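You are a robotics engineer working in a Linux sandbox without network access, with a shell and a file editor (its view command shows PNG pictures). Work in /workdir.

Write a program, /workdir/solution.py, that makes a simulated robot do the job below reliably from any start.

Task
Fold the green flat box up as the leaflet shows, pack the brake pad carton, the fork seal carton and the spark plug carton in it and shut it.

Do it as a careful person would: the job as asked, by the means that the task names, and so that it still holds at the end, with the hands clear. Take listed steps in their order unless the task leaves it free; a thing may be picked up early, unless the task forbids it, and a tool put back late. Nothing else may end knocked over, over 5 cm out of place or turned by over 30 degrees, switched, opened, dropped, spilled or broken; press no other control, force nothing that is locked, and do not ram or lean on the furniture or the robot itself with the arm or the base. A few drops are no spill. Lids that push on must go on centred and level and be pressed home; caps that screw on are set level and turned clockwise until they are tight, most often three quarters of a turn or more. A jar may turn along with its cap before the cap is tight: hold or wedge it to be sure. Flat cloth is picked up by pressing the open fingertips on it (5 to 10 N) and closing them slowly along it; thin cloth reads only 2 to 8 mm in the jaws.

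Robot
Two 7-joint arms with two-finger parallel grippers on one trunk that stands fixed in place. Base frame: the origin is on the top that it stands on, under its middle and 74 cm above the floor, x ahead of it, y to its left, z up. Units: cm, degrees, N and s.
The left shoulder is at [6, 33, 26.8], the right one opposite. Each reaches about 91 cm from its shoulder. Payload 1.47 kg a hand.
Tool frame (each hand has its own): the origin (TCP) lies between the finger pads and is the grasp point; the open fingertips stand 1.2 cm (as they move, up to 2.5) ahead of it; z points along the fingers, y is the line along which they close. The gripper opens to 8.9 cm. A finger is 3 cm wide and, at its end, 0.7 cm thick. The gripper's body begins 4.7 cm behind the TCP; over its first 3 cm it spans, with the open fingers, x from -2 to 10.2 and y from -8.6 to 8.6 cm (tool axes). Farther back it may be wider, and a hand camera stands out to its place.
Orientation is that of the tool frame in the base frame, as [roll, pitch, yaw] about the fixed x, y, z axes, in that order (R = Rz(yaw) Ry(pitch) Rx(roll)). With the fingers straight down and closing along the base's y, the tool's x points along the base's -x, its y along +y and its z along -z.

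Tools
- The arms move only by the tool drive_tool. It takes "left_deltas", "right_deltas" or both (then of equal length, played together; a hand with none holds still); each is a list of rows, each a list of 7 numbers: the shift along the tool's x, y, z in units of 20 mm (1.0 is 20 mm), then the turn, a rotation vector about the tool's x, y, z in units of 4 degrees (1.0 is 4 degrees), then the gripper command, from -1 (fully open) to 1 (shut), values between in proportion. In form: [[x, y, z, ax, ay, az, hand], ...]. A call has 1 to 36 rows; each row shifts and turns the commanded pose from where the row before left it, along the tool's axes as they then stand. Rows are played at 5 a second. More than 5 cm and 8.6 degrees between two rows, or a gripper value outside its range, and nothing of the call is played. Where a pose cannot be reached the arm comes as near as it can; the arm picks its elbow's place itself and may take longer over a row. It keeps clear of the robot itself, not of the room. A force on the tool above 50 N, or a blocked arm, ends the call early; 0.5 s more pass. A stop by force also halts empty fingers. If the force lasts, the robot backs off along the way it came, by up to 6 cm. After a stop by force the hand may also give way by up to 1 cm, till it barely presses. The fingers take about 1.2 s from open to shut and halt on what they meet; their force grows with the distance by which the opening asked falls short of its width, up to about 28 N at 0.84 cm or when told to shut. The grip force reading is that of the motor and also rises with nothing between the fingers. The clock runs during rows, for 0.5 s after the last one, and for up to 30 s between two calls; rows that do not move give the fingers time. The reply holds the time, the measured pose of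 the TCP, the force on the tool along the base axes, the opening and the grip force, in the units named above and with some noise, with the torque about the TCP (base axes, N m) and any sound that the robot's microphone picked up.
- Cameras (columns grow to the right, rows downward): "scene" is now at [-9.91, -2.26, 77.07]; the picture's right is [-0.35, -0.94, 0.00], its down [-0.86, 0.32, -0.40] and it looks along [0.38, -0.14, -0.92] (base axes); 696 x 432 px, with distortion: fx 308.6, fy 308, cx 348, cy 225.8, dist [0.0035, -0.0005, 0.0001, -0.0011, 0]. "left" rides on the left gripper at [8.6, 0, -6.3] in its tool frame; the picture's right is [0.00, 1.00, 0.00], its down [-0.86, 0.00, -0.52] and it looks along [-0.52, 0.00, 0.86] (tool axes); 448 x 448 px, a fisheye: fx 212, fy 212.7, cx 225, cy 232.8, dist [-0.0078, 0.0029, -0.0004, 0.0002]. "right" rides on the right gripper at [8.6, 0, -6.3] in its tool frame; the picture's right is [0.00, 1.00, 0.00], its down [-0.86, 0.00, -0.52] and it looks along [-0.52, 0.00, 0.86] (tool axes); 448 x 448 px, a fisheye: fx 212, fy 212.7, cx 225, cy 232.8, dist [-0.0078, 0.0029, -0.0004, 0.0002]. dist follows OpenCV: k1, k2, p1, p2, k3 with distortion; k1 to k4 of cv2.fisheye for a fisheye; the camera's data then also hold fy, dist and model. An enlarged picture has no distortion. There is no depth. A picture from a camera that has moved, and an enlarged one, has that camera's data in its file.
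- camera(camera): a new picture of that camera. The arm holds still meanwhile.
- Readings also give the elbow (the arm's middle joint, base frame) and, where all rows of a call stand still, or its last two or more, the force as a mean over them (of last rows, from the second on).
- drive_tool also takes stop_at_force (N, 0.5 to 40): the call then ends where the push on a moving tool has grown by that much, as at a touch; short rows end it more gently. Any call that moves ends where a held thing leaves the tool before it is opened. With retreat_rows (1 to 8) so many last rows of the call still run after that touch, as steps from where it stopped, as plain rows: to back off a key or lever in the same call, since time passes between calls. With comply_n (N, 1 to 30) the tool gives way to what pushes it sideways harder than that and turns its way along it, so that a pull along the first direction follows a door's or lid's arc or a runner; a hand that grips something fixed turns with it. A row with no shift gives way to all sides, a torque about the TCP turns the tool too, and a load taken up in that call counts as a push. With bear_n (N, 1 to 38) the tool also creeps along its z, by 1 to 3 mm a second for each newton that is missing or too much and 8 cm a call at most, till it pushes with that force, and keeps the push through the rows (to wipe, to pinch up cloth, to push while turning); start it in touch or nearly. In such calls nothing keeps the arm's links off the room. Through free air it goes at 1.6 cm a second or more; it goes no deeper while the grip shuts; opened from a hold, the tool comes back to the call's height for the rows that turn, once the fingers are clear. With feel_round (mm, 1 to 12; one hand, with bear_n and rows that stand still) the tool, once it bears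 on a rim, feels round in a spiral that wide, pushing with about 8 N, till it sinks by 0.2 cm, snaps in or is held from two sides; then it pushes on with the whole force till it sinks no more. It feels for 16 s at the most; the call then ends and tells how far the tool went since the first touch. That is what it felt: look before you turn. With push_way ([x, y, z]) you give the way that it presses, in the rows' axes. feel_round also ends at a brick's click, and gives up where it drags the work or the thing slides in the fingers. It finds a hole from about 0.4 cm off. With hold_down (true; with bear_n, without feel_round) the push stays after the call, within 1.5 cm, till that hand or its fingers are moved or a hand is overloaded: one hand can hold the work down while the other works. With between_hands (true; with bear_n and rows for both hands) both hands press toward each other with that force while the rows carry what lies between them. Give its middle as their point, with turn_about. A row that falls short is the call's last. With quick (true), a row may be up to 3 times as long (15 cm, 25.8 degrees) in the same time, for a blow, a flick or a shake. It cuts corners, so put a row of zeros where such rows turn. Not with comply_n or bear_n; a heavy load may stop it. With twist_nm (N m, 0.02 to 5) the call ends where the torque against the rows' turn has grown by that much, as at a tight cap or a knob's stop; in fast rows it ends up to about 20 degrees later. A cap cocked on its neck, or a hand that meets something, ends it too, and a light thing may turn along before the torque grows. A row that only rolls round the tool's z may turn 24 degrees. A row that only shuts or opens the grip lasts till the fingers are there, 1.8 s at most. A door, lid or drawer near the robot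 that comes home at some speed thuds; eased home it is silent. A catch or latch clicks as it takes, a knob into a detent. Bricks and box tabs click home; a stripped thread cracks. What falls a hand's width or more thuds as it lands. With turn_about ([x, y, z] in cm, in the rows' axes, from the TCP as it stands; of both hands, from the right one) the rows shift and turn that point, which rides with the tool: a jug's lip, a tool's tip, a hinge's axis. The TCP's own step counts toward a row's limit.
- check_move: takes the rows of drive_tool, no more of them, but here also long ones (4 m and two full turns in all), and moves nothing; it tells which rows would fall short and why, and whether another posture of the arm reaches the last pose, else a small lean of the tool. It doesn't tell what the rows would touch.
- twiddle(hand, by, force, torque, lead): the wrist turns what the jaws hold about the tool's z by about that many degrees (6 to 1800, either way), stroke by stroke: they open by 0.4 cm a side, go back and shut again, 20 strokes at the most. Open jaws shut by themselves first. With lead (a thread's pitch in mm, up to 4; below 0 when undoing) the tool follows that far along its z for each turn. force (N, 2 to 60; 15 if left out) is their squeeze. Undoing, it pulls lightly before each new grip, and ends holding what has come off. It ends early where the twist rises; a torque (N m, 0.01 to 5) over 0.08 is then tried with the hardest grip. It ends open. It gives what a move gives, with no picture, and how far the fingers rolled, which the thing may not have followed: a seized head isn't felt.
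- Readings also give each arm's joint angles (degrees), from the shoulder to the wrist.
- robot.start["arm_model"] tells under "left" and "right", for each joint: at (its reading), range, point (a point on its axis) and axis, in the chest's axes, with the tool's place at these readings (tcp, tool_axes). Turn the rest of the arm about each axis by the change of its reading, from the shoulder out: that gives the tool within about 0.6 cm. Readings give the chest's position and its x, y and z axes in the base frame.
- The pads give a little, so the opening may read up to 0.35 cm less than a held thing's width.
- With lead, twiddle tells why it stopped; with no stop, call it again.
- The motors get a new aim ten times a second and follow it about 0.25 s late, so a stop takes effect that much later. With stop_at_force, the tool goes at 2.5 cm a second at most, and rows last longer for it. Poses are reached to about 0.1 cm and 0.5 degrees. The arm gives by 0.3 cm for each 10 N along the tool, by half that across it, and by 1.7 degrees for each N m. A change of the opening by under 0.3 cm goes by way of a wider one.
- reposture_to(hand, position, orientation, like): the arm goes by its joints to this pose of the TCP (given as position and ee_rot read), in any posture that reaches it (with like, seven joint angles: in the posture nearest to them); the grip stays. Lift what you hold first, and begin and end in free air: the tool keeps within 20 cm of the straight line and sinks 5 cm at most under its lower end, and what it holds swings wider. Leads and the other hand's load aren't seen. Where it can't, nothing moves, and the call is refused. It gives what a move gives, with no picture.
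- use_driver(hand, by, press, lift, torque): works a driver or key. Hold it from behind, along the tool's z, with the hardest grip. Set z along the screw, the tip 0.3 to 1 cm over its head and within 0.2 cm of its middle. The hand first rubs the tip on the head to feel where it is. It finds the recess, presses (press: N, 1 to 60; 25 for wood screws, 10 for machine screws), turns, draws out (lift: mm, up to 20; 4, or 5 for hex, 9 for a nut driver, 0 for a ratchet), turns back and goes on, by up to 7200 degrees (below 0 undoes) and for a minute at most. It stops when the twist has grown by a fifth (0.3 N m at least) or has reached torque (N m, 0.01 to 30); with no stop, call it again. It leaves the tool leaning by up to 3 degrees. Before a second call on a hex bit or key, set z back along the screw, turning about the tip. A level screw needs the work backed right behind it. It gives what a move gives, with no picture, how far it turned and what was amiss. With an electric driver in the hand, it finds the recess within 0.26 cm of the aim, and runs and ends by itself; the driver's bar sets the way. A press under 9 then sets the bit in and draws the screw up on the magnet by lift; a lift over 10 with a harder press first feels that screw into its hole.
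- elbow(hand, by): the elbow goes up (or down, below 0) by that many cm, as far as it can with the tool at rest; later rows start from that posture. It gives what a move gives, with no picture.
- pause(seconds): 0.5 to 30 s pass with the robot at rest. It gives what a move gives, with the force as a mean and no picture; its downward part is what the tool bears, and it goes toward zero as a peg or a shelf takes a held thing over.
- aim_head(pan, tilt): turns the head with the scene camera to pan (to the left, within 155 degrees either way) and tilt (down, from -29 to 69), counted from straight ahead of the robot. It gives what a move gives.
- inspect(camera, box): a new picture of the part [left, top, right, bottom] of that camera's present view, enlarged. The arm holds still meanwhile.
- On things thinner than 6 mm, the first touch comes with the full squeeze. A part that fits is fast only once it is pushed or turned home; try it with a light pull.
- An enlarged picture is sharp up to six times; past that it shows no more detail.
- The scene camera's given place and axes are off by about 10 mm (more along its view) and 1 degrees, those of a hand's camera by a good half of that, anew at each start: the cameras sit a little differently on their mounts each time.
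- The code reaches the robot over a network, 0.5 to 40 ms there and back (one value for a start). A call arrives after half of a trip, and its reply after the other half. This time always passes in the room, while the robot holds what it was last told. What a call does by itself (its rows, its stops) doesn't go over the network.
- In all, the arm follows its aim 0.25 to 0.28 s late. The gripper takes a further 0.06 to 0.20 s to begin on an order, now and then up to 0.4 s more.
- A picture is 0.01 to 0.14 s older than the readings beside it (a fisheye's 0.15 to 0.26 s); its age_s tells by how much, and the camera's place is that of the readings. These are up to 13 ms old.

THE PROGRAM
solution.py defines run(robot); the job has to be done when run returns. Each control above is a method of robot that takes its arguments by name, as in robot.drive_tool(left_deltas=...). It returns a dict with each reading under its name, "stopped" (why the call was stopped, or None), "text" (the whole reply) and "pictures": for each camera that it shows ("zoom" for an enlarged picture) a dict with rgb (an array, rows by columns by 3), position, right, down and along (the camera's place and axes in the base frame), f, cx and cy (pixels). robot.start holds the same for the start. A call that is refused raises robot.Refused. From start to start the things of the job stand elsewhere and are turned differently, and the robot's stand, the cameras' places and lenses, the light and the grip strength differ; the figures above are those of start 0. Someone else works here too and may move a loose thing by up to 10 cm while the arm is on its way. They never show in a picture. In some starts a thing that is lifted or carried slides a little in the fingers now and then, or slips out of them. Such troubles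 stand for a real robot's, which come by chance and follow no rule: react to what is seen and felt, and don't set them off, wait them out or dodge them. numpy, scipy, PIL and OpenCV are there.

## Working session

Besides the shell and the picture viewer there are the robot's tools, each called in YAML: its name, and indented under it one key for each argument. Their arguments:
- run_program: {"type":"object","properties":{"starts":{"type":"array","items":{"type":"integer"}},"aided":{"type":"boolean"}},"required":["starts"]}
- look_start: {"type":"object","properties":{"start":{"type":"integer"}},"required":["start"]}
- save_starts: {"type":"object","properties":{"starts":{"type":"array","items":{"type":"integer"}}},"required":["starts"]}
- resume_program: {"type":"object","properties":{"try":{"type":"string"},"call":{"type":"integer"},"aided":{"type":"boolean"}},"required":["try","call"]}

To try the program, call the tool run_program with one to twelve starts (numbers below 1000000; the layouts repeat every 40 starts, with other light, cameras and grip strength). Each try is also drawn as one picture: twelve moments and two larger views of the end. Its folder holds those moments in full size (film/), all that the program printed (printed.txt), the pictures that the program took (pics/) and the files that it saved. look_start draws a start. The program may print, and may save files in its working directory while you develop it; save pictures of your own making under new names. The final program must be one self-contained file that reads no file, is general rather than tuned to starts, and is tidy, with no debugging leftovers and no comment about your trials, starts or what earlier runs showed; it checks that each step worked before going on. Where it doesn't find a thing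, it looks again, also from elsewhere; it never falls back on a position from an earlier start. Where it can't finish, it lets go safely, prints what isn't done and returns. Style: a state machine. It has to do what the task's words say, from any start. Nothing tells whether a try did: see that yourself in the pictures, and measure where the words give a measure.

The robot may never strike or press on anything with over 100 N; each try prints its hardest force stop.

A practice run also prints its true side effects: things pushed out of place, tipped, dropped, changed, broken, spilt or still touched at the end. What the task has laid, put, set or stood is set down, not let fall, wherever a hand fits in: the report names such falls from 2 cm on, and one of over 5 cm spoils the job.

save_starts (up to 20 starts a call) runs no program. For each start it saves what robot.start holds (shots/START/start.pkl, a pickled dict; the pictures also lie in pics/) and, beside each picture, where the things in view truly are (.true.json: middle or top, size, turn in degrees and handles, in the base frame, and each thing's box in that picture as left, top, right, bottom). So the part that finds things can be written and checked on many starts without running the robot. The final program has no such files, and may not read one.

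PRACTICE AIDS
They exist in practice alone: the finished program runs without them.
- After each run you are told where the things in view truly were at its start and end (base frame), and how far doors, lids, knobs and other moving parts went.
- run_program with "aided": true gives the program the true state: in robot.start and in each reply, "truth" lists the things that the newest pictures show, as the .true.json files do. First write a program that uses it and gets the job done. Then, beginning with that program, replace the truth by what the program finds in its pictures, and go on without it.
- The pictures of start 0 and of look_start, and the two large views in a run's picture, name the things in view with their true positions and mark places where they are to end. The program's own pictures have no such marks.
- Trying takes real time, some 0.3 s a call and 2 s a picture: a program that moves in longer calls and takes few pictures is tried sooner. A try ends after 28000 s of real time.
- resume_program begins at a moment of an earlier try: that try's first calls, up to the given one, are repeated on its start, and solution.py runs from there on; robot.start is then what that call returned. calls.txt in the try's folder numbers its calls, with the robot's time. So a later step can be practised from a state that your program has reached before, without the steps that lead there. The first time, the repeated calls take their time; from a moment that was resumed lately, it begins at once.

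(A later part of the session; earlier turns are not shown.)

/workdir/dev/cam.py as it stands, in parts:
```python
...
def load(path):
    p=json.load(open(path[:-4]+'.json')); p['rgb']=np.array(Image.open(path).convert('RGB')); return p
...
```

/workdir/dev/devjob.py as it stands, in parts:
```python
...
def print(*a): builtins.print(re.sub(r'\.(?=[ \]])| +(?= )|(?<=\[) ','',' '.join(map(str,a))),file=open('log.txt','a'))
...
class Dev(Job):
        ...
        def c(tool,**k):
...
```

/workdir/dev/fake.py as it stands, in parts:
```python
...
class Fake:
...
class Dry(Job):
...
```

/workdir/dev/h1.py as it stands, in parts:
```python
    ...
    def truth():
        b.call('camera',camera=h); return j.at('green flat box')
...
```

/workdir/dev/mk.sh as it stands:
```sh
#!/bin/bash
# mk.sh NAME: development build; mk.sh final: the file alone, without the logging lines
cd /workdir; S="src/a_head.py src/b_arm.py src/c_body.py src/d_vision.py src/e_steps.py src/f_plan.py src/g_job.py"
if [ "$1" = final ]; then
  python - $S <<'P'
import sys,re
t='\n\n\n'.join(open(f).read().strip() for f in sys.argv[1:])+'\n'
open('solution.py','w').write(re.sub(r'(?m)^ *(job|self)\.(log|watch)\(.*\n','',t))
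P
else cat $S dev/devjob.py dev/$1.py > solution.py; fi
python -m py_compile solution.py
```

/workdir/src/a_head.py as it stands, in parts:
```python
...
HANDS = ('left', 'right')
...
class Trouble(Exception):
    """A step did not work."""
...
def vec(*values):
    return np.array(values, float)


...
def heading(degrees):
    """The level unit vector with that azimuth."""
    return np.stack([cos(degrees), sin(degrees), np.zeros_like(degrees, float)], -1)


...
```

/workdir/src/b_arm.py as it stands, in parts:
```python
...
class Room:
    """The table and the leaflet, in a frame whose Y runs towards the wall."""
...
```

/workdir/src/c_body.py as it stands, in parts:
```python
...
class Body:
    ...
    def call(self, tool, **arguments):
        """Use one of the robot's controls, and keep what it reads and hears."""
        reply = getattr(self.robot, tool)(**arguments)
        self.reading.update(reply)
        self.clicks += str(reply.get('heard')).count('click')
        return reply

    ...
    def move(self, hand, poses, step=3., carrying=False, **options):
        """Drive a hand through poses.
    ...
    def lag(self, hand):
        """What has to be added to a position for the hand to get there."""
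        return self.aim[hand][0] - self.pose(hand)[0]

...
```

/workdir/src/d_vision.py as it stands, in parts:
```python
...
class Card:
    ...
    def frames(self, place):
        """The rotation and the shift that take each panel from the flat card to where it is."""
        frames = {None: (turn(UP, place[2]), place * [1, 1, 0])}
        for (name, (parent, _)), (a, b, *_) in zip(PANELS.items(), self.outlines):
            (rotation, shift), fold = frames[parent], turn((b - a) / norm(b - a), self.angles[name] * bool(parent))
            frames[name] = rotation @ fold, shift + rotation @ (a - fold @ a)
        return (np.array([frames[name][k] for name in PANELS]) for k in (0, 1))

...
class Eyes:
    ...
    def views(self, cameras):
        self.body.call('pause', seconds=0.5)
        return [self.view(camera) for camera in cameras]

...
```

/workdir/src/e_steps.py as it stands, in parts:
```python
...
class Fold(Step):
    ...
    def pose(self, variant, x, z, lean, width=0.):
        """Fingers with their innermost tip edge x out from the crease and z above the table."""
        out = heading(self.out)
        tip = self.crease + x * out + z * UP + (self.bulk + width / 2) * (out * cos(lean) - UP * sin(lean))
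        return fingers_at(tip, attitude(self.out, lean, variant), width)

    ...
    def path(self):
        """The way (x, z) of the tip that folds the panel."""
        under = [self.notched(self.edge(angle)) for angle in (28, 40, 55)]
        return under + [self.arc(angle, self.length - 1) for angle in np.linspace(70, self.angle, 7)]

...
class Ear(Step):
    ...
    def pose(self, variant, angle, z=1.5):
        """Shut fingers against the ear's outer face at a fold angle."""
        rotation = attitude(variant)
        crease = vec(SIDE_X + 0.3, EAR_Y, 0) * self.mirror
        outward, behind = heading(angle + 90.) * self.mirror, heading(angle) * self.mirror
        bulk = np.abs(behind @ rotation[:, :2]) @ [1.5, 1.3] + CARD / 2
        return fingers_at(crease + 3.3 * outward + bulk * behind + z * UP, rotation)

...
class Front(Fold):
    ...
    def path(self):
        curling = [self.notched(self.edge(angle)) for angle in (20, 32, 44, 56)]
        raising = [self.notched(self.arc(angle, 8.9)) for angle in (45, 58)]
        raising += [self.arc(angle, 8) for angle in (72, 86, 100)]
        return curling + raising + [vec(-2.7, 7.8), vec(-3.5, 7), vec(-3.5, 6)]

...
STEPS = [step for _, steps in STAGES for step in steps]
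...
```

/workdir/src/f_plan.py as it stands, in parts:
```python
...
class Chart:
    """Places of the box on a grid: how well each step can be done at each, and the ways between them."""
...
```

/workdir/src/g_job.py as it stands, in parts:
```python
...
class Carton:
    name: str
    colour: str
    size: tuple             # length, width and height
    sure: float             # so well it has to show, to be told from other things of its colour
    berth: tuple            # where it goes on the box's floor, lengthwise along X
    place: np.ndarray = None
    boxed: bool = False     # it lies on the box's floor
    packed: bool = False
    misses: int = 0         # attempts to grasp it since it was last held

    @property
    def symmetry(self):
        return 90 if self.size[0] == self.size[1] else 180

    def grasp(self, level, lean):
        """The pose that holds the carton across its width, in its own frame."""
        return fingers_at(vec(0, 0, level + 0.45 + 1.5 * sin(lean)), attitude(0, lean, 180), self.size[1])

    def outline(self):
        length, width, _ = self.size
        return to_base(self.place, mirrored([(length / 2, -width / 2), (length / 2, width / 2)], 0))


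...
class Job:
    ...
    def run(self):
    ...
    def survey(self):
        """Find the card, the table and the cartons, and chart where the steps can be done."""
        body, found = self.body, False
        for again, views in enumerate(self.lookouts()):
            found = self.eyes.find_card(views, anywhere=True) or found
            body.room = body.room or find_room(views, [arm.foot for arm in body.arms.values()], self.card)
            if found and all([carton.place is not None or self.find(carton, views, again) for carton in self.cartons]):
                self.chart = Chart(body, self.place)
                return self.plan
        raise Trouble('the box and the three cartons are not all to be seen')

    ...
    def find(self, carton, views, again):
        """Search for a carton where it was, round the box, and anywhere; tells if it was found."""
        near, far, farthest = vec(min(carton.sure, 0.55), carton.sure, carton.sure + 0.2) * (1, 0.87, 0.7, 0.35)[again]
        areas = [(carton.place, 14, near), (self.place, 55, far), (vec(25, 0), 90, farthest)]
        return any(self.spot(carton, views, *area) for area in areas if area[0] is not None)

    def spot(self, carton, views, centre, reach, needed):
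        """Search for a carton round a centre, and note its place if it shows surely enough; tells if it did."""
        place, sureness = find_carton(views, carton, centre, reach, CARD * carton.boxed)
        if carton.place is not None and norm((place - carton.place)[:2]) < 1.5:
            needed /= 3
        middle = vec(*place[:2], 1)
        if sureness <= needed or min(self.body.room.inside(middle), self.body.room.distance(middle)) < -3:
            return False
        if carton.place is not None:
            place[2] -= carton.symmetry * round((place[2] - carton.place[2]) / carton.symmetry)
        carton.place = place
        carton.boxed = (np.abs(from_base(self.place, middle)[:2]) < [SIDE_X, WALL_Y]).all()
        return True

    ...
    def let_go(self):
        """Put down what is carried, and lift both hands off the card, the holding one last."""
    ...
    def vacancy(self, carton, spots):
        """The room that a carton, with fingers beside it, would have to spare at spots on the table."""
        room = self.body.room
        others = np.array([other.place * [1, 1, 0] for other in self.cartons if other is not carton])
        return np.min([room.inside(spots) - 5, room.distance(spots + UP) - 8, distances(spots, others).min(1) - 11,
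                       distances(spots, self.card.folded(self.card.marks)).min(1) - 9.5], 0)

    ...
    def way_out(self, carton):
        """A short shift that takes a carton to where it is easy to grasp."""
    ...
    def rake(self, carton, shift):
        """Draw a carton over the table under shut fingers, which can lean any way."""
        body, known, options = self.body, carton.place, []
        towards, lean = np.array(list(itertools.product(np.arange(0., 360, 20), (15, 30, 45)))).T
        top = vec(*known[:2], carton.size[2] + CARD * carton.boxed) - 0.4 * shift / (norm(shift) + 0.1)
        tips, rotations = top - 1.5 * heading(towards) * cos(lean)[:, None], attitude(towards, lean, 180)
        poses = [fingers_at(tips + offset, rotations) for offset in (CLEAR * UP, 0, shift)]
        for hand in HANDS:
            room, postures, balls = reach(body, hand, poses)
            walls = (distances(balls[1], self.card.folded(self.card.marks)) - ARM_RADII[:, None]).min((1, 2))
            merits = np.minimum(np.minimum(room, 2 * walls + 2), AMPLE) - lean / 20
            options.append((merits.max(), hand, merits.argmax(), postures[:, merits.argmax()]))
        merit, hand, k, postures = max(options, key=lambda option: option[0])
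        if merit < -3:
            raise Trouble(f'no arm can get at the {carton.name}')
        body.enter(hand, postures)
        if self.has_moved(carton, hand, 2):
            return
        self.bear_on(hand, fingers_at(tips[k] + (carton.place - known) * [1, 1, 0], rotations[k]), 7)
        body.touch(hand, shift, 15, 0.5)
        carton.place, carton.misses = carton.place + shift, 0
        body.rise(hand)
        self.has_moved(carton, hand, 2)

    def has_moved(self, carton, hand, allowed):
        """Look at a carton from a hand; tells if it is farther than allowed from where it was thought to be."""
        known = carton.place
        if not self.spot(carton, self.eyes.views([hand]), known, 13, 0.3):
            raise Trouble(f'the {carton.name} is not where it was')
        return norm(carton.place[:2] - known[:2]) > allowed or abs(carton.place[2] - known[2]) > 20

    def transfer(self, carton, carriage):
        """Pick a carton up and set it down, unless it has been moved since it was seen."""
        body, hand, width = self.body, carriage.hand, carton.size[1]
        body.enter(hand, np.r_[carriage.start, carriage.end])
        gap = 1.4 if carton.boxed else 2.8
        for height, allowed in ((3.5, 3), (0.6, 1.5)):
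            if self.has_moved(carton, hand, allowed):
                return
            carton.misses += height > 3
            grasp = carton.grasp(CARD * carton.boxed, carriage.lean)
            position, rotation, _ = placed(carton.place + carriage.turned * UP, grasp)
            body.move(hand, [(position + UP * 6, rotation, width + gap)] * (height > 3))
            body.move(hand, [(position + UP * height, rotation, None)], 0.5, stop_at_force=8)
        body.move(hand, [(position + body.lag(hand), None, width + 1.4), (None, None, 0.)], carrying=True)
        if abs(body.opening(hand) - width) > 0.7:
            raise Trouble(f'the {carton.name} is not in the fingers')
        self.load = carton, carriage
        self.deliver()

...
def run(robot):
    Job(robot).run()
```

```bash
cd /workdir && sed -n 165,202p runs/074_start72/log.txt | cut -c1-170; cat dev/lid.py; sed -n 80,188p src/f_plan.py
```

```text
 fit#88 n2 q0.88 err[-0.1 0.1] -0.3
t823 r1710 #541 == slide lid flap [ 32.1 -26.9 -115.3] [ 34.9 -25.1 -126.9]
 fit#89 n1 q0.68 err[0 -0] -0.5
 fit#89 n1 q0.68 [ 31.9 -26.8 -115.5] err[0 -0] -0.5
 fit#89 n1 q0.68 err[0 -0] -0.5
 fit#90 n1 q0.83 err[-0.1 -0.1] 0.3
t843 r1740 #553 == fold lid flap [ 35 -25.1 -126.7] 
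 fit#92 n2 q0.83 err[0 -0] 0.1
 fit#94 n2 q0.80 err[0 -0] 0.0
 fit#94 n2 q0.80 [ 35.4 -25.4 -127 ] err[0 -0] 0.0
 fit#94 n2 q0.80 err[0 -0] 0.0
 edge t873 r tip[0 32.8 0 ] F[-2 10 2] H[-1 -5 15] | d[0 -0] 
 prised t878 r tip[0.1 31.4 2.9] F[-0 9 4] H[-1 -6 16] | d[-0.1 -0.1] LF=47
 set t882 r tip[0.1 34 0.9] F[-0 1 -0] H[-1 -6 15] | d[-0.1 -0.1] LF=20
 felt 3.0 t889 r tip[0 28.5 2.9] F[0 3 -0] H[-1 -5 15] | d[-0.1 -0.1] LF=103
 held t896 r tip[-0 28.1 3 ] F[1 2 2] H[0 -5 15] | d[-0.1 -0.1] LF=104
 left t898 r tip[-0 32.5 8.8] F[-0 -0 0] H[0 -5 16] | d[-0.1 -0.1] LF=59
 fit#96 n2 q0.81 err[-0.1 -0.1] 0.0
 gauge True LF 61/59
 fit#96 n2 q0.81 err[-0.1 -0.1] -0.0
t899 r1846 #595 == pack cartons [ 35.4 -25.5 -127 ] 
 carton blue r13 q0.99 [18.8 12 0 ] ('err', array([0.1, -0.1]), 1.0, 0)
 carton blue r13 q0.98 [18.8 12 0 ] ('err', array([0.1, -0.1]), 1.0, 0)
 fit#99 n1 q0.91 err[-0.2 -0.2] 0.0
 carton blue r3 q0.93 [ 39.7 -23.1 -129 ] ('err', array([-0.3, -0.2]), 8.3, 0)
 STOP in row 8 (right hand): changed by as much as was asked
 carton blue r6 q0.97 [39.9 -22.6 54 ] ('err', array([-0 , -0.1]), 1.3, 0)
t940 r1906 #623 == pack cartons [ 35.3 -25.4 -127 ] 
 carton yellow r13 q0.92 [27.5 24.4 45 ] ('err', array([0 , -0.1]), 1.2, 0)
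 carton yellow r13 q0.71 [19 25.9 43 ] ('err', array([-0.1, -0 ]), 1.2, 0)
t950 r1918 #631 == pack cartons [ 35.3 -25.4 -127 ] 
pack: no arm can set the spark plug carton aside
 fit#109 n6 q0.97 err[-0.2 -0.1] -0.5
 carton yellow r14 q0.87 [19.1 25.9 43 ] ('err', array([0., -0]), 1.2, 0)
 carton red r14 q0.73 [26.9 36 90 ] ('err', array([-0., 0]), 1.1, 0)
t963 r1943 #645 == pack cartons [ 35.4 -25.4 -127.5] 
pack: no arm can set the spark plug carton aside
 fit#115 n6 q0.97 err[-0.2 -0.1] -0.4
def restore(robot,src):
    import glob
    j=Dev(robot); S=pickle.load(open(f'/workdir/runs/{src}/survey.pkl','rb'))
    d=next(d for d in (pickle.load(open(f,'rb')) for f in sorted(glob.glob(f'/workdir/runs/{src}/shot*.pkl'))) if 'cartons' in d['done'])
    j.body.arms={h:Arm(d['model'],h) for h in HANDS}
    j.body.room=Room(*S['room'],[a.foot for a in j.body.arms.values()])
    for k in j.eyes.mounts: j.eyes.mounts[k][:]=d['mounts'][k]
    for h in HANDS: del j.eyes.doubts[h]
    j.card.place=d['place']; j.card.angles=d['angles']; j.done=[s for s in STEPS if s.name in d['done']]
    for c in j.cartons: c.packed=c.boxed=True; c.place=j.berths(c,j.place)[0]
    j.chart=Chart(j.body,j.place); j.survey=j.plan
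    return j
def run(robot):
    import traceback
    src,*opts=open('/tmp/lidopts').read().split()
    try:
        j=restore(robot,src)
        if 'twice' in opts:
            tuck=Lid.tuck; n=[0]
            def t(s,job):
                n[0]+=1
                if n[0]>1: return tuck(s,job)
                s.step_back(job, [s.in_front(-10.4, 6.6, 20), s.in_front(-10.4, 6.4)])
                job.work([s.over(147, 6.5), s.over(162, 6)], 0.6); job.log('fake')
                job.work([s.over(155, 6), s.over(140, 6.5), s.over(110, 8)], 0.6); job.log('off'); return False
            Lid.tuck=t
        j.run()
    except Exception: print(traceback.format_exc()); raise

    def __init__(self, body, place):
        self.body = body
        x, y = (place[:2] + 1.5) % 3 - 1.5
        axes = x + np.arange(9, 70, 3), y + np.arange(-69, 70, 3), place[2] + np.arange(-180, 180, 10)
        self.places = np.stack(np.meshgrid(*axes, indexing='ij'), -1).reshape(-1, 3)
        self.index = np.arange(len(self.places)).reshape([len(axis) for axis in axes])
        self.far = np.array([norm(self.places[:, :2] - arm.foot[:2]) for arm in body.arms.values()])
        self.footings = [np.concatenate([footing(body.room, outline, part) for part in batches(self.places)])
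                         for outline, _ in STAGES]
        sample = (np.indices(self.index.shape).sum(0).ravel() % 2 == 0) & (self.far.max(0) < 95)
        self.costs = {step: self.rate(step, np.where(sample & (free > 1), free, NO_ROOM), (0.,))
                      for (_, steps), free in zip(STAGES, self.footings) for step in steps}
        # The flat card cannot be turned, so the few places that it can be slid to get a closer look.
        free = np.select([self.near(place, 1, 1), self.near(place, 25, 1)], [AMPLE, self.footings[0] + 0.5], NO_ROOM)
        for step in STAGES[0][1]:
            self.costs[step] = np.minimum(self.costs[step], self.rate(step, free, SWIVELS))

    def rate(self, step, free, swivels):
        """The cost of doing a step at each of the places where the card lies free."""
        fit = np.flatnonzero(free > 0.8)
        pressed = to_base(self.places[fit, None], np.array(step.grounded))
        room = np.minimum(free[fit], self.body.room.inside(pressed).min(1))
        fit, room = fit[room > 0.3], np.minimum(room[room > 0.3], AMPLE)
        room = np.minimum(room, [stance.room for part in batches(self.places[fit])
                                 for stance in stances(self.body, step, part, swivels)])
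        cost = np.full(len(self.places), np.inf)
        cost[fit] = np.where(room > 0, 8 * (AMPLE - room) ** 2, np.inf)
        return cost

    def links(self, stage, turning):
        """Neighbouring places (from, to) and the cost of sliding the card between them."""
        free, index = self.footings[stage], self.index
        toll = 1 + 4 * np.maximum(3 - free, 0) ** 2 + 30 * np.minimum(free, 0) ** 2
        toll += np.maximum(self.far.min(0) - 62, 0) ** 2
        pairs = [(index[1:], index[:-1], 3), (index[:, 1:], index[:, :-1], 3),
                 (index[1:, 1:], index[:-1, :-1], 4.2), (index[1:, :-1], index[:-1, 1:], 4.2)]
        pairs += [(index, np.roll(index, 1, 2), 3)] * turning
        a, b, length = (np.concatenate([np.broadcast_to(pair[i], pair[0].shape).ravel() for pair in pairs])
                        for i in range(3))
        return np.r_[a, b], np.r_[b, a], np.tile(length * (toll[a] + toll[b]) / 4, 2)

    def slides(self, stage, turning, costs):
        """From the costs of being at places: those of having slid the card to each, and the places just before."""
        (a, b, length), count = self.links(stage, turning), len(self.places)
        seeds = np.flatnonzero(np.isfinite(costs))
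        graph = sparse.csr_matrix((np.r_[length, costs[seeds] + self.move_cost],
                                   (np.r_[a, np.full(len(seeds), count)], np.r_[b, seeds])), (count + 1,) * 2)
        return (part[:count] for part in dijkstra(graph, indices=count, return_predecessors=True))

    def near(self, place, distance, angle):
        return (norm(self.places[:, :2] - place[:2]) < distance) & (np.abs(wrap(self.places[:, 2] - place[2])) < angle)

    def shun(self, step, place):
        """Make a place, where a step has given trouble, less inviting for it."""
        self.costs[step] = self.costs[step] + 25 * self.near(place, 7, 25)

    def plan(self, done, place):
        """The steps that remain, each with the places that lead to the one where it is done."""
        off = norm(self.places[:, :2] - place[:2]) + np.abs(wrap(self.places[:, 2] - place[2])) / 3
        start = np.where(self.near(place, 2.8, 6) | (off == off.min()), off, np.inf)
        states, trail = {frozenset(done): start}, {}
        for stage, (_, steps) in enumerate(STAGES):
            for _ in set(steps) - set(done):
                following = {}
                for state, cost in states.items():
                    moved, before = self.slides(stage, bool(state), cost)
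                    for step in (step for step in steps if step not in state):
                        total = np.minimum(cost, moved) + self.costs[step]
                        trail.setdefault(state | {step}, []).append((total, step, cost <= moved, before))
                        following[state | {step}] = np.minimum(following.get(state | {step}, np.inf), total)
                states = following
        (state, cost), = states.items()
        if not np.isfinite(cost.min()):
            raise Trouble('there is no place on the table where the arms can do all the steps')
        plan, at = [], cost.argmin()
        while state in trail:
            _, step, stayed, before = min(trail[state], key=lambda option: option[0][at])
            way = [at]
            while not stayed[at] and before[way[0]] < len(self.places):
                way.insert(0, before[way[0]])
            plan.insert(0, (step, self.places[way]))
            state, at = state - {step}, way[0]
        return plan


def stepped(corners):
    """Places, close together, along straight moves between places."""
    way = [corners[0]]
    for corner in corners[1:]:
        change = np.r_[corner[:2] - way[-1][:2], wrap(corner[2] - way[-1][2])]
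        count = int(max(norm(change[:2]) / 1.5, abs(change[2]) / 4)) + 1
        way += list(way[-1] + np.outer(np.arange(1, count + 1) / count, change))
    return np.array(way)


def straightened(room, outline, corners):
    """A way through places that leaves out the corners that it can."""
    kept, i = [corners[0]], 0
    while i < len(corners) - 1:
        for j in range(len(corners) - 1, i, -1):
            least = min(footing(room, outline, np.array(corners[i:j + 1])).min(), 3)
            if footing(room, outline, stepped([corners[i], corners[j]])).min() > least - 0.3:
                break
        kept.append(corners[j])
        i = j
    return stepped(kept)
```

```bash
cd /workdir && export OMP_NUM_THREADS=1 OPENBLAS_NUM_THREADS=1 && python - <<'E'
import sys; sys.path.insert(0,'dev'); from ed import *
sub('src/g_job.py',[("        self.load = carton, carriage\n","        self.load, carton.misses = (carton, carriage), 0\n")])
E
cat > /tmp/rake72.py <<'E'
import sys; sys.argv=['x']; __name__='m'
exec(open('/workdir/dev/fake.py').read())
np.set_printoptions(precision=1,suppress=True,linewidth=200)
import glob
S=pickle.load(open('/workdir/runs/074_start72/survey.pkl','rb'))
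d=pickle.load(open('/workdir/runs/074_start72/shot103.pkl','rb'))
truth.start=lambda i:{**S['start'],'pictures':{}}
r=Fake(72)
for h in HANDS: r.q[h]=np.array(d['reading'][h+'_joint angles'],float); r.aim[h]=r.arms[h].frames(r.q[h])[:2]
import types
try: j=Dry(r)
except Exception as e: print('init',e); raise
j.body.call('pause',seconds=1)
j.body.room=r.room=Room(*S['room'],[a.foot for a in j.body.arms.values()])
j.card.place=d['place']; j.card.angles=d['angles']; j.done=[s for s in STEPS if s.name in d['done']]
j.body.press=lambda *a,**k:True
j.eyes.views=lambda c:[0]*len(c); j.eyes.panorama=j.eyes.overview=lambda:[]; j.eyes.fit_card=lambda *a,**k:1; j.eyes.find_card=lambda *a,**k:True; j.card.gauge=lambda *a:True
j.cartons[0].place=vec(39.9,-22.6,54); j.cartons[0].packed=j.cartons[0].boxed=True
j.cartons[1].place=vec(19.1,25.9,43); j.cartons[2].place=vec(26.9,36,90)
j.chart=Chart(j.body,j.place); j.survey=j.plan; j.out=''
rk=j.rake
def rake(c,shift):
    print('rake',c.name,c.place,shift); rk(c,shift); print(' ->',c.place,[j.body.pose(h)[0] for h in HANDS])
j.rake=rake
j.run(); print(j.out,len(j.done),r.worst[:10])
E
time python /tmp/rake72.py
```

```text
rake spark plug carton [19.1 25.9 43. ] [ 5.4 -4.5  0. ]
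 -> [24.5 21.4 43. ] [array([24.1, 21.7, 11.5]), array([ 31.1, -31. ,  21. ])]
++++++. s:r b:r L(4). 12 []
real	0m37.990s
user	0m36.324s
sys	0m1.523s
```

```bash
cd /workdir && grep -nE "carton yellow|^[a-z_]+: " runs/074_start66/log.txt | cut -c1-150 | head -60; grep -hE "carton (yellow) r(14|55|90)" runs/07[34]_*/log.txt runs/069_*/log.txt runs/068_*/log.txt | python -c "
import sys,re,numpy as np
rows=[]
for l in sys.stdin:
    m=re.match(r' *carton (\w+) r(\d+) q([\d.-]+).*array\(\[([^,]+),([^\]]+)\]',l)
    if m: rows.append((int(m[2]),float(m[3]),np.hypot(float(m[4]),float(m[5]))<2))
rows=np.array(rows)
for r in (14,55,90):
    a=rows[rows[:,0]==r]; print(r,'true',np.sort(a[a[:,2]>0,1])[:14],'false',np.sort(a[a[:,2]==0,1])[::-1][:14])
"
```

```text
5: carton yellow r55 q0.50 [56.4 -21.6 29 ] ('err', array([0.5, -0.2]), 1.2, 0)
15: carton yellow r13 q0.63 [56.4 -21.5 27 ] ('err', array([0.5, -0.1]), 1.2, 0)
16: carton yellow r13 q0.69 [56.5 -21.3 27 ] ('err', array([0.6, 0.1]), 1.2, 0)
17: carton yellow r3 q0.65 [29.9 20.8 2 ] ('err', array([0.5, -0.2]), 8.2, 0)
19: carton yellow r6 q0.34 [30 20.8 0 ] ('err', array([0.5, -0.4]), 1.2, 0)
36:fold: stopped in row 3 (right hand): the force on the tool passed its limit at 50 N (the readings are from after the stop); the commanded pose is n
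42: carton yellow r14 q0.00 [21.1 31.2 59 ] ('err', array([-8.4, 10.1]), 1.2, 0)
43: carton yellow r55 q0.43 [44.8 -78.5 158 ] ('err', array([15.3, -99.6]), 1.2, 0)
65:fold: stopped in row 2 (right hand): the force on the tool passed its limit at 50 N (the readings are from after the stop); the commanded pose is n
74: carton yellow r14 q0.15 [44.5 -80.7 175 ] ('err', array([ 15 , -101.8]), 1.2, 0)
75: carton yellow r55 q0.15 [44.5 -80.8 175 ] ('err', array([ 15 , -101.9]), 1.2, 0)
76: carton yellow r90 q0.29 [97 55 133] ('err', array([67.5, 33.9]), 1.2, 0)
81: carton yellow r14 q0.00 [58.6 -78.6 2 ] ('err', array([29.1, -99.7]), 1.2, 0)
82: carton yellow r55 q0.00 [54.3 -85.8 30 ] ('err', array([ 24.8, -106.9]), 1.2, 0)
83: carton yellow r90 q0.23 [108.8 41.2 145 ] ('err', array([79.2, 20.1]), 1.2, 0)
87: carton yellow r14 q-0.14 [44 -91.6 106 ] ('err', array([ 14.5, -112.7]), 1.2, 0)
88: carton yellow r55 q0.00 [-1.5 -70 -2 ] ('err', array([-31 , -91.1]), 1.2, 0)
89: carton yellow r90 q0.26 [29.2 21.1 0 ] ('err', array([-0.2, 0 ]), 1.2, 0)
93: carton yellow r14 q-0.01 [32 -90.2 134 ] ('err', array([ 2.5, -111.3]), 1.2, 0)
94: carton yellow r55 q0.00 [22.7 -93.1 2 ] ('err', array([ -6.8, -114.2]), 1.2, 0)
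95: carton yellow r90 q0.16 [29.4 21.1 0 ] ('err', array([-0.1, 0 ]), 1.2, 0)
292: carton yellow r13 q0.00 [53.6 -91.9 157 ] ('err', array([ 24.1, -113 ]), 1.2, 0)
293:pack: the spark plug carton is not where it was
295: carton yellow r14 q0.00 [54.3 -92.4 149 ] ('err', array([ 24.8, -113.5]), 1.2, 0)
296: carton yellow r55 q0.44 [32.8 -50 40 ] ('err', array([ 3.3, -71.1]), 1.2, 0)
299: carton yellow r13 q-0.00 [41 -38.5 40 ] ('err', array([11.5, -59.6]), 1.2, 0)
300:pack: the spark plug carton is not where it was
302: carton yellow r14 q-0.41 [24.9 -38.2 -4 ] ('err', array([-4.6, -59.3]), 1.2, 0)
303: carton yellow r55 q0.00 [24.1 -75.5 48 ] ('err', array([-5.4, -96.6]), 1.2, 0)
304: carton yellow r90 q0.32 [95.9 58.8 9 ] ('err', array([66.4, 37.6]), 1.2, 0)
307: carton yellow r14 q-0.12 [35.4 -49.2 0 ] ('err', array([ 5.9, -70.3]), 1.2, 0)
308: carton yellow r55 q0.00 [51.4 -70 123 ] ('err', array([21.9, -91.1]), 1.2, 0)
309: carton yellow r90 q0.15 [29.2 21.1 0 ] ('err', array([-0.2, 0 ]), 1.2, 0)
311: carton yellow r14 q-0.01 [22 -63.5 152 ] ('err', array([-7.5, -84.6]), 1.2, 0)
312: carton yellow r55 q0.28 [29.4 21 0 ] ('err', array([-0.1, -0.1]), 1.2, 0)
314: carton yellow r13 q0.51 [29.4 21 2 ] ('err', array([-0.1, -0.1]), 1.2, 0)
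315: carton yellow r13 q0.72 [29.4 21.1 0 ] ('err', array([-0.1, 0 ]), 1.2, 0)
317: carton yellow r3 q0.93 [37.4 -20.8 181.1] ('err', array([-0.5, -0.1]), 8.5, 0)
319: carton yellow r6 q0.89 [38.3 -20.5 2 ] ('err', array([-0.2, -0 ]), 1.5, 0)
14 true [0.05 0.08 0.14 0.2  0.42 0.46 0.49 0.5  0.62 0.65 0.67 0.69 0.71 0.73] false [ 0.15  0.    0.    0.    0.    0.    0.    0.   -0.01 -0.01 -0.12 -0.14
 -0.41]
55 true [0.05 0.08 0.28 0.42 0.47 0.5  0.62 0.65 0.68 0.7  0.76 0.78 0.81 0.82] false [0.44 0.43 0.15 0.03 0.01 0.   0.   0.   0.   0.   0.   0.   0.   0.  ]
90 true [0.15 0.16 0.16 0.26 0.42 0.47] false [0.39 0.32 0.31 0.29 0.28 0.28 0.28 0.27 0.26 0.23]
```

```bash
cd /workdir && export OMP_NUM_THREADS=1 OPENBLAS_NUM_THREADS=1 && python - <<'E'
import sys; sys.path.insert(0,'dev'); from ed import *
sub('src/g_job.py',[
("    boxed: bool = False     # it lies on the box's floor\n","    lost: bool = True       # it may be far from that place\n    boxed: bool = False     # it lies on the box's floor\n"),
("all([carton.place is not None or self.find(carton, views, again) for carton in self.cartons])","all([self.find(carton, views, again) for carton in self.cartons if carton.lost])"),
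('''        """Search for a carton where it was, round the box, and anywhere; tells if it was found."""''',
 '''        """Search for a carton where it was, and for a lost one round the box and anywhere; tells if it is not lost."""'''),
("        return any(self.spot(carton, views, *area) for area in areas if area[0] is not None)\n",
 "        areas = [area for area in (areas if carton.lost else areas[:1]) if area[0] is not None]\n        return any(self.spot(carton, views, *area) for area in areas) or not carton.lost\n"),
("        carton.place = place\n        carton.boxed","        carton.place, carton.lost = place, False\n        carton.boxed"),
("        known = carton.place\n        if not self.spot(carton, self.eyes.views([hand]), known, 13, 0.3):","        known, carton.lost = carton.place, True\n        if not self.spot(carton, self.eyes.views([hand]), known, 13, 0.3):"),
("        body.move(hand, [(position + body.lag(hand), None, width + 1.4), (None, None, 0.)], carrying=True)\n","        carton.lost = True\n        body.move(hand, [(position + body.lag(hand), None, width + 1.4), (None, None, 0.)], carrying=True)\n"),
("        if merit < -3:\n            raise Trouble(f'no arm can get at","        if merit < -3:\n            carton.lost = True\n            raise Trouble(f'no arm can get at"),
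])
E
cat > dev/raketest.py <<'E'
def run(robot):
    import traceback
    try:
        global Chart
        Chart=lambda *a:1
        j=Dev(robot); j.survey()
        for c in j.cartons:
            d=(vec(35,0,0)-c.place*[1,1,0]); shifts=np.array([heading(a)*6 for a in np.arange(0.,360,30)])
            v=j.vacancy(c,c.place*[1,1,0]+shifts); s=shifts[v.argmax()]
            print('RAKE',c.colour,c.place,s,'wayout',j.way_out(c))
            try: j.rake(c,s)
            except Trouble as t: print('TROUBLE',t); j.let_go()
            print(' ->',c.place)
    except Exception: print(traceback.format_exc()); raise
E
bash dev/mk.sh raketest; awk 'length>120' src/*.py
```

```text
(no output)
```

run_program:
  starts: [72,66,75]
  aided: true

```text
start 72: the program ran to its end; ended at 76 s after 53 calls; force stops 0; side effects: none; picture: runs/075_start72/film.png
truly, at the start (base frame, cm): green flat box middle [47.4, -57.6, 0.2], turned -47.0 degrees; brake pad carton middle [32.2, -32.0, 1.1], turned 95.0 degrees; green flat box inside top [47.5, -57.5, 0.3], turned -47.0 degrees; fork seal carton middle [51.5, -19.1, 1.0], turned -119.0 degrees; spark plug carton middle [41.0, -22.7, 1.2], turned 26.0 degrees; green flat box left side middle [39.1, -48.8, 0.2], turned to 0.0 degrees (shut 90.0, open 0.0); green flat box left front ear middle [31.3, -56.2, 0.2], turned to -0.0 degrees (shut 90.0, open 0.0); green flat box left back ear middle [46.7, -41.6, 0.2], turned to 0.0 degrees (shut 90.0, open 0.0); green flat box front wall middle [39.7, -64.9, 0.2], turned to -0.0 degrees (shut 90.0, open 0.0); green flat box left lid wing middle [55.0, -35.2, 0.2], turned to 0.0 degrees (shut 90.0, open 0.0); green flat box wall top middle [37.7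, -66.7, 0.2], turned to -0.0 degrees (shut 90.0, open 0.0); green flat box back wall middle [55.0, -50.3, 0.2], turned to -0.0 degrees (shut 90.0, open 0.0); green flat box inner wall middle [35.7, -68.6, 0.2], turned to 0.0 degrees (shut 90.0, open 0.0); green flat box lid middle [62.4, -43.4, 0.2], turned to 0.0 degrees (shut 90.0, open 0.0); green flat box right side middle [55.6, -66.4, 0.2], turned to 0.0 degrees (shut 90.0, open 0.0); green flat box right front ear middle [47.8, -73.7, 0.2], turned to -0.0 degrees (shut 90.0, open 0.0)
truly, at the end (base frame, cm): green flat box middle [47.4, -57.6, 0.2], turned -47.0 degrees; brake pad carton middle [27.2, -34.9, 1.1], turned 100.0 degrees; green flat box inside top [47.5, -57.5, 0.3], turned -47.0 degrees; fork seal carton middle [51.3, -24.8, 1.0], turned -118.0 degrees; spark plug carton middle [37.9, -17.3, 1.2], turned 22.0 degrees; green flat box left side middle [39.1, -48.8, 0.2], turned to 0.0 degrees (shut 90.0, open 0.0); green flat box left back ear middle [46.7, -41.6, 0.2], turned to 0.0 degrees (shut 90.0, open 0.0); green flat box left front ear middle [31.3, -56.2, 0.2], turned to -0.0 degrees (shut 90.0, open 0.0); green flat box left lid wing middle [55.0, -35.2, 0.2], turned to 0.0 degrees (shut 90.0, open 0.0); green flat box back wall middle [55.0, -50.3, 0.2], turned to -0.0 degrees (shut 90.0, open 0.0); green flat box front wall middle [39.7, -64.9, 0.2], turned to -0.0 degrees (shut 90.0, open 0.0); green flat box wall top middle [37.7, -66.7, 0.2], turned to -0.0 degrees (shut 90.0, open 0.0); green flat box inner wall middle [35.7, -68.6, 0.2], turned to 0.0 degrees (shut 90.0, open 0.0); green flat box lid middle [62.4, -43.4, 0.2], turned to 0.0 degrees (shut 90.0, open 0.0);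 green flat box right side middle [55.6, -66.4, 0.2], turned to 0.0 degrees (shut 90.0, open 0.0); green flat box lid flap middle [69.3, -36.8, 0.2], turned to 0.0 degrees (shut 90.0, open 0.0)
truly, parts that move: green flat box left side turns from 90 (shut) to 0 (open) degrees: 0 at the start, 0 to 0 on the way, 0 at the end; green flat box left front ear turns from 90 (shut) to 0 (open) degrees: -0 at the start, -0 to -0 on the way, -0 at the end; green flat box left back ear turns from 90 (shut) to 0 (open) degrees: 0 at the start, 0 to 0 on the way, 0 at the end; green flat box front wall turns from 90 (shut) to 0 (open) degrees: -0 at the start, -0 to -0 on the way, -0 at the end; green flat box left lid wing turns from 90 (shut) to 0 (open) degrees: 0 at the start, 0 to 0 on the way, 0 at the end; green flat box wall top turns from 90 (shut) to 0 (open) degrees: -0 at the start, -0 to -0 on the way, -0 at the end; green flat box back wall turns from 90 (shut) to 0 (open) degrees: -0 at the start, -0 to -0 on the way, -0 at the end; green flat box inner wall turns from 90 (shut) to 0 (open) degrees: 0 at the start, 0 to 0 on the way, 0 at the end

start 66: the program ran to its end; ended at 71 s after 47 calls; force stops 0; side effects: none; picture: runs/075_start66/film.png
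truly, at the start (base frame, cm): green flat box middle [52.4, -60.1, 0.2], turned -60.0 degrees; brake pad carton middle [39.6, -30.6, 1.1], turned 0.0 degrees; green flat box inside top [52.5, -60.0, 0.3], turned -60.0 degrees; fork seal carton middle [32.1, -40.9, 1.0], turned 96.0 degrees; spark plug carton middle [55.9, -21.4, 1.2], turned 27.0 degrees; green flat box left front ear middle [37.0, -55.1, 0.2], turned to -0.0 degrees (shut 90.0, open 0.0); green flat box left side middle [46.3, -49.7, 0.2], turned to 0.0 degrees (shut 90.0, open 0.0); green flat box wall top middle [40.9, -66.8, 0.2], turned to -0.0 degrees (shut 90.0, open 0.0); green flat box front wall middle [43.2, -65.4, 0.2], turned to -0.0 degrees (shut 90.0, open 0.0); green flat box inner wall middle [38.5, -68.2, 0.2], turned to 0.0 degrees (shut 90.0, open 0.0); green flat box left back ear middle [55.4, -44.4, 0.2], turned to 0.0 degrees (shut 90.0, open 0.0); green flat box right front ear middle [49.2, -75.9, 0.2], turned to -0.0 degrees (shut 90.0, open 0.0); green flat box back wall middle [61.5, -54.8, 0.2], turned to -0.0 degrees (shut 90.0, open 0.0); green flat box right side middle [58.4, -70.5, 0.2], turned to 0.0 degrees (shut 90.0, open 0.0); box leaflet middle [78.5, -20.7, 13.3], turned -44.0 degrees; green flat box left lid wing middle [64.9, -40.0, 0.2], turned to 0.0 degrees (shut 90.0, open 0.0)
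truly, at the end (base frame, cm): green flat box middle [52.4, -60.1, 0.2], turned -60.0 degrees; brake pad carton middle [36.7, -25.5, 1.1], turned -1.0 degrees; green flat box inside top [52.5, -60.0, 0.3], turned -60.0 degrees; fork seal carton middle [26.4, -40.9, 1.0], turned 96.0 degrees; spark plug carton middle [52.9, -26.4, 1.2], turned 26.0 degrees; green flat box left side middle [46.3, -49.7, 0.2], turned to 0.0 degrees (shut 90.0, open 0.0); green flat box left back ear middle [55.4, -44.4, 0.2], turned to 0.0 degrees (shut 90.0, open 0.0); green flat box left front ear middle [37.0, -55.1, 0.2], turned to -0.0 degrees (shut 90.0, open 0.0); green flat box left lid wing middle [64.9, -40.0, 0.2], turned to 0.0 degrees (shut 90.0, open 0.0); green flat box back wall middle [61.5, -54.8, 0.2], turned to -0.0 degrees (shut 90.0, open 0.0); green flat box front wall middle [43.2, -65.4, 0.2], turned to -0.0 degrees (shut 90.0, open 0.0); box leaflet middle [78.5, -20.7, 13.3], turned -44.0 degrees; green flat box wall top middle [40.9, -66.8, 0.2], turned to -0.0 degrees (shut 90.0, open 0.0); green flat box lid middle [70.2, -49.7, 0.2], turned to 0.0 degrees (shut 90.0, open 0.0); green flat box inner wall middle [38.5, -68.2, 0.2], turned to 0.0 degrees (shut 90.0, open 0.0)
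truly, parts that move: green flat box left front ear turns from 90 (shut) to 0 (open) degrees: -0 at the start, -0 to -0 on the way, -0 at the end; green flat box left side turns from 90 (shut) to 0 (open) degrees: 0 at the start, 0 to 0 on the way, 0 at the end; green flat box wall top turns from 90 (shut) to 0 (open) degrees: -0 at the start, -0 to -0 on the way, -0 at the end; green flat box front wall turns from 90 (shut) to 0 (open) degrees: -0 at the start, -0 to -0 on the way, -0 at the end; green flat box inner wall turns from 90 (shut) to 0 (open) degrees: 0 at the start, 0 to 0 on the way, 0 at the end; green flat box left back ear turns from 90 (shut) to 0 (open) degrees: 0 at the start, 0 to 0 on the way, 0 at the end; green flat box right front ear turns from 90 (shut) to 0 (open) degrees: -0 at the start, -0 to -0 on the way, -0 at the end; green flat box back wall turns from 90 (shut) to 0 (open) degrees: -0 at the start, -0 to -0 on the way, -0 at the end

start 75: the program ran to its end; ended at 74 s after 47 calls; force stops 0; side effects: none; picture: runs/075_start75/film.png
truly, at the start (base frame, cm): green flat box middle [51.4, -56.4, 0.2], turned -53.0 degrees; brake pad carton middle [34.3, -27.5, 1.1], turned 150.0 degrees; green flat box inside top [51.5, -56.3, 0.3], turned -53.0 degrees; fork seal carton middle [44.4, -23.9, 1.0], turned -104.0 degrees; spark plug carton middle [30.5, -36.7, 1.2], turned 147.0 degrees; green flat box left front ear middle [35.5, -53.2, 0.2], turned to -0.0 degrees (shut 90.0, open 0.0); green flat box left side middle [44.1, -46.7, 0.2], turned to 0.0 degrees (shut 90.0, open 0.0); green flat box front wall middle [42.9, -62.7, 0.2], turned to -0.0 degrees (shut 90.0, open 0.0); green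 flat box wall top middle [40.7, -64.4, 0.2], turned to -0.0 degrees (shut 90.0, open 0.0); green flat box inner wall middle [38.6, -66.0, 0.2], turned to 0.0 degrees (shut 90.0, open 0.0); green flat box left back ear middle [52.5, -40.4, 0.2], turned to 0.0 degrees (shut 90.0, open 0.0); green flat box back wall middle [59.8, -50.0, 0.2], turned to -0.0 degrees (shut 90.0, open 0.0); green flat box right front ear middle [50.1, -72.5, 0.2], turned to -0.0 degrees (shut 90.0, open 0.0); green flat box right side middle [58.6, -66.0, 0.2], turned to 0.0 degrees (shut 90.0, open 0.0); green flat box left lid wing middle [61.4, -34.9, 0.2], turned to 0.0 degrees (shut 90.0, open 0.0)
truly, at the end (base frame, cm): green flat box middle [51.4, -56.4, 0.2], turned -53.0 degrees; brake pad carton middle [31.5, -22.3, 1.1], turned 149.0 degrees; green flat box inside top [51.5, -56.3, 0.3], turned -53.0 degrees; fork seal carton middle [50.3, -23.9, 1.0], turned -104.0 degrees; spark plug carton middle [25.3, -39.8, 1.2], turned 153.0 degrees; green flat box left front ear middle [35.5, -53.2, 0.2], turned to -0.0 degrees (shut 90.0, open 0.0); green flat box left side middle [44.1, -46.7, 0.2], turned to 0.0 degrees (shut 90.0, open 0.0); green flat box left back ear middle [52.5, -40.4, 0.2], turned to 0.0 degrees (shut 90.0, open 0.0); green flat box inner wall middle [38.6, -66.0, 0.2], turned to 0.0 degrees (shut 90.0, open 0.0); green flat box wall top middle [40.7, -64.4, 0.2], turned to -0.0 degrees (shut 90.0, open 0.0); green flat box front wall middle [42.9, -62.7, 0.2], turned to -0.0 degrees (shut 90.0, open 0.0); green flat box left lid wing middle [61.4, -34.9, 0.2], turned to 0.0 degrees (shut 90.0, open 0.0); green flat box back wall middle [59.8, -50.0,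 0.2], turned to -0.0 degrees (shut 90.0, open 0.0); green flat box right front ear middle [50.1, -72.5, 0.2], turned to -0.0 degrees (shut 90.0, open 0.0); green flat box lid middle [67.8, -43.9, 0.2], turned to 0.0 degrees (shut 90.0, open 0.0)
truly, parts that move: green flat box left front ear turns from 90 (shut) to 0 (open) degrees: -0 at the start, -0 to -0 on the way, -0 at the end; green flat box left side turns from 90 (shut) to 0 (open) degrees: 0 at the start, 0 to 0 on the way, 0 at the end; green flat box front wall turns from 90 (shut) to 0 (open) degrees: -0 at the start, -0 to -0 on the way, -0 at the end; green flat box wall top turns from 90 (shut) to 0 (open) degrees: -0 at the start, -0 to -0 on the way, -0 at the end; green flat box inner wall turns from 90 (shut) to 0 (open) degrees: 0 at the start, 0 to 0 on the way, 0 at the end; green flat box left back ear turns from 90 (shut) to 0 (open) degrees: 0 at the start, 0 to 0 on the way, 0 at the end; green flat box back wall turns from 90 (shut) to 0 (open) degrees: -0 at the start, -0 to -0 on the way, -0 at the end; green flat box right front ear turns from 90 (shut) to 0 (open) degrees: -0 at the start, -0 to -0 on the way, -0 at the end
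```

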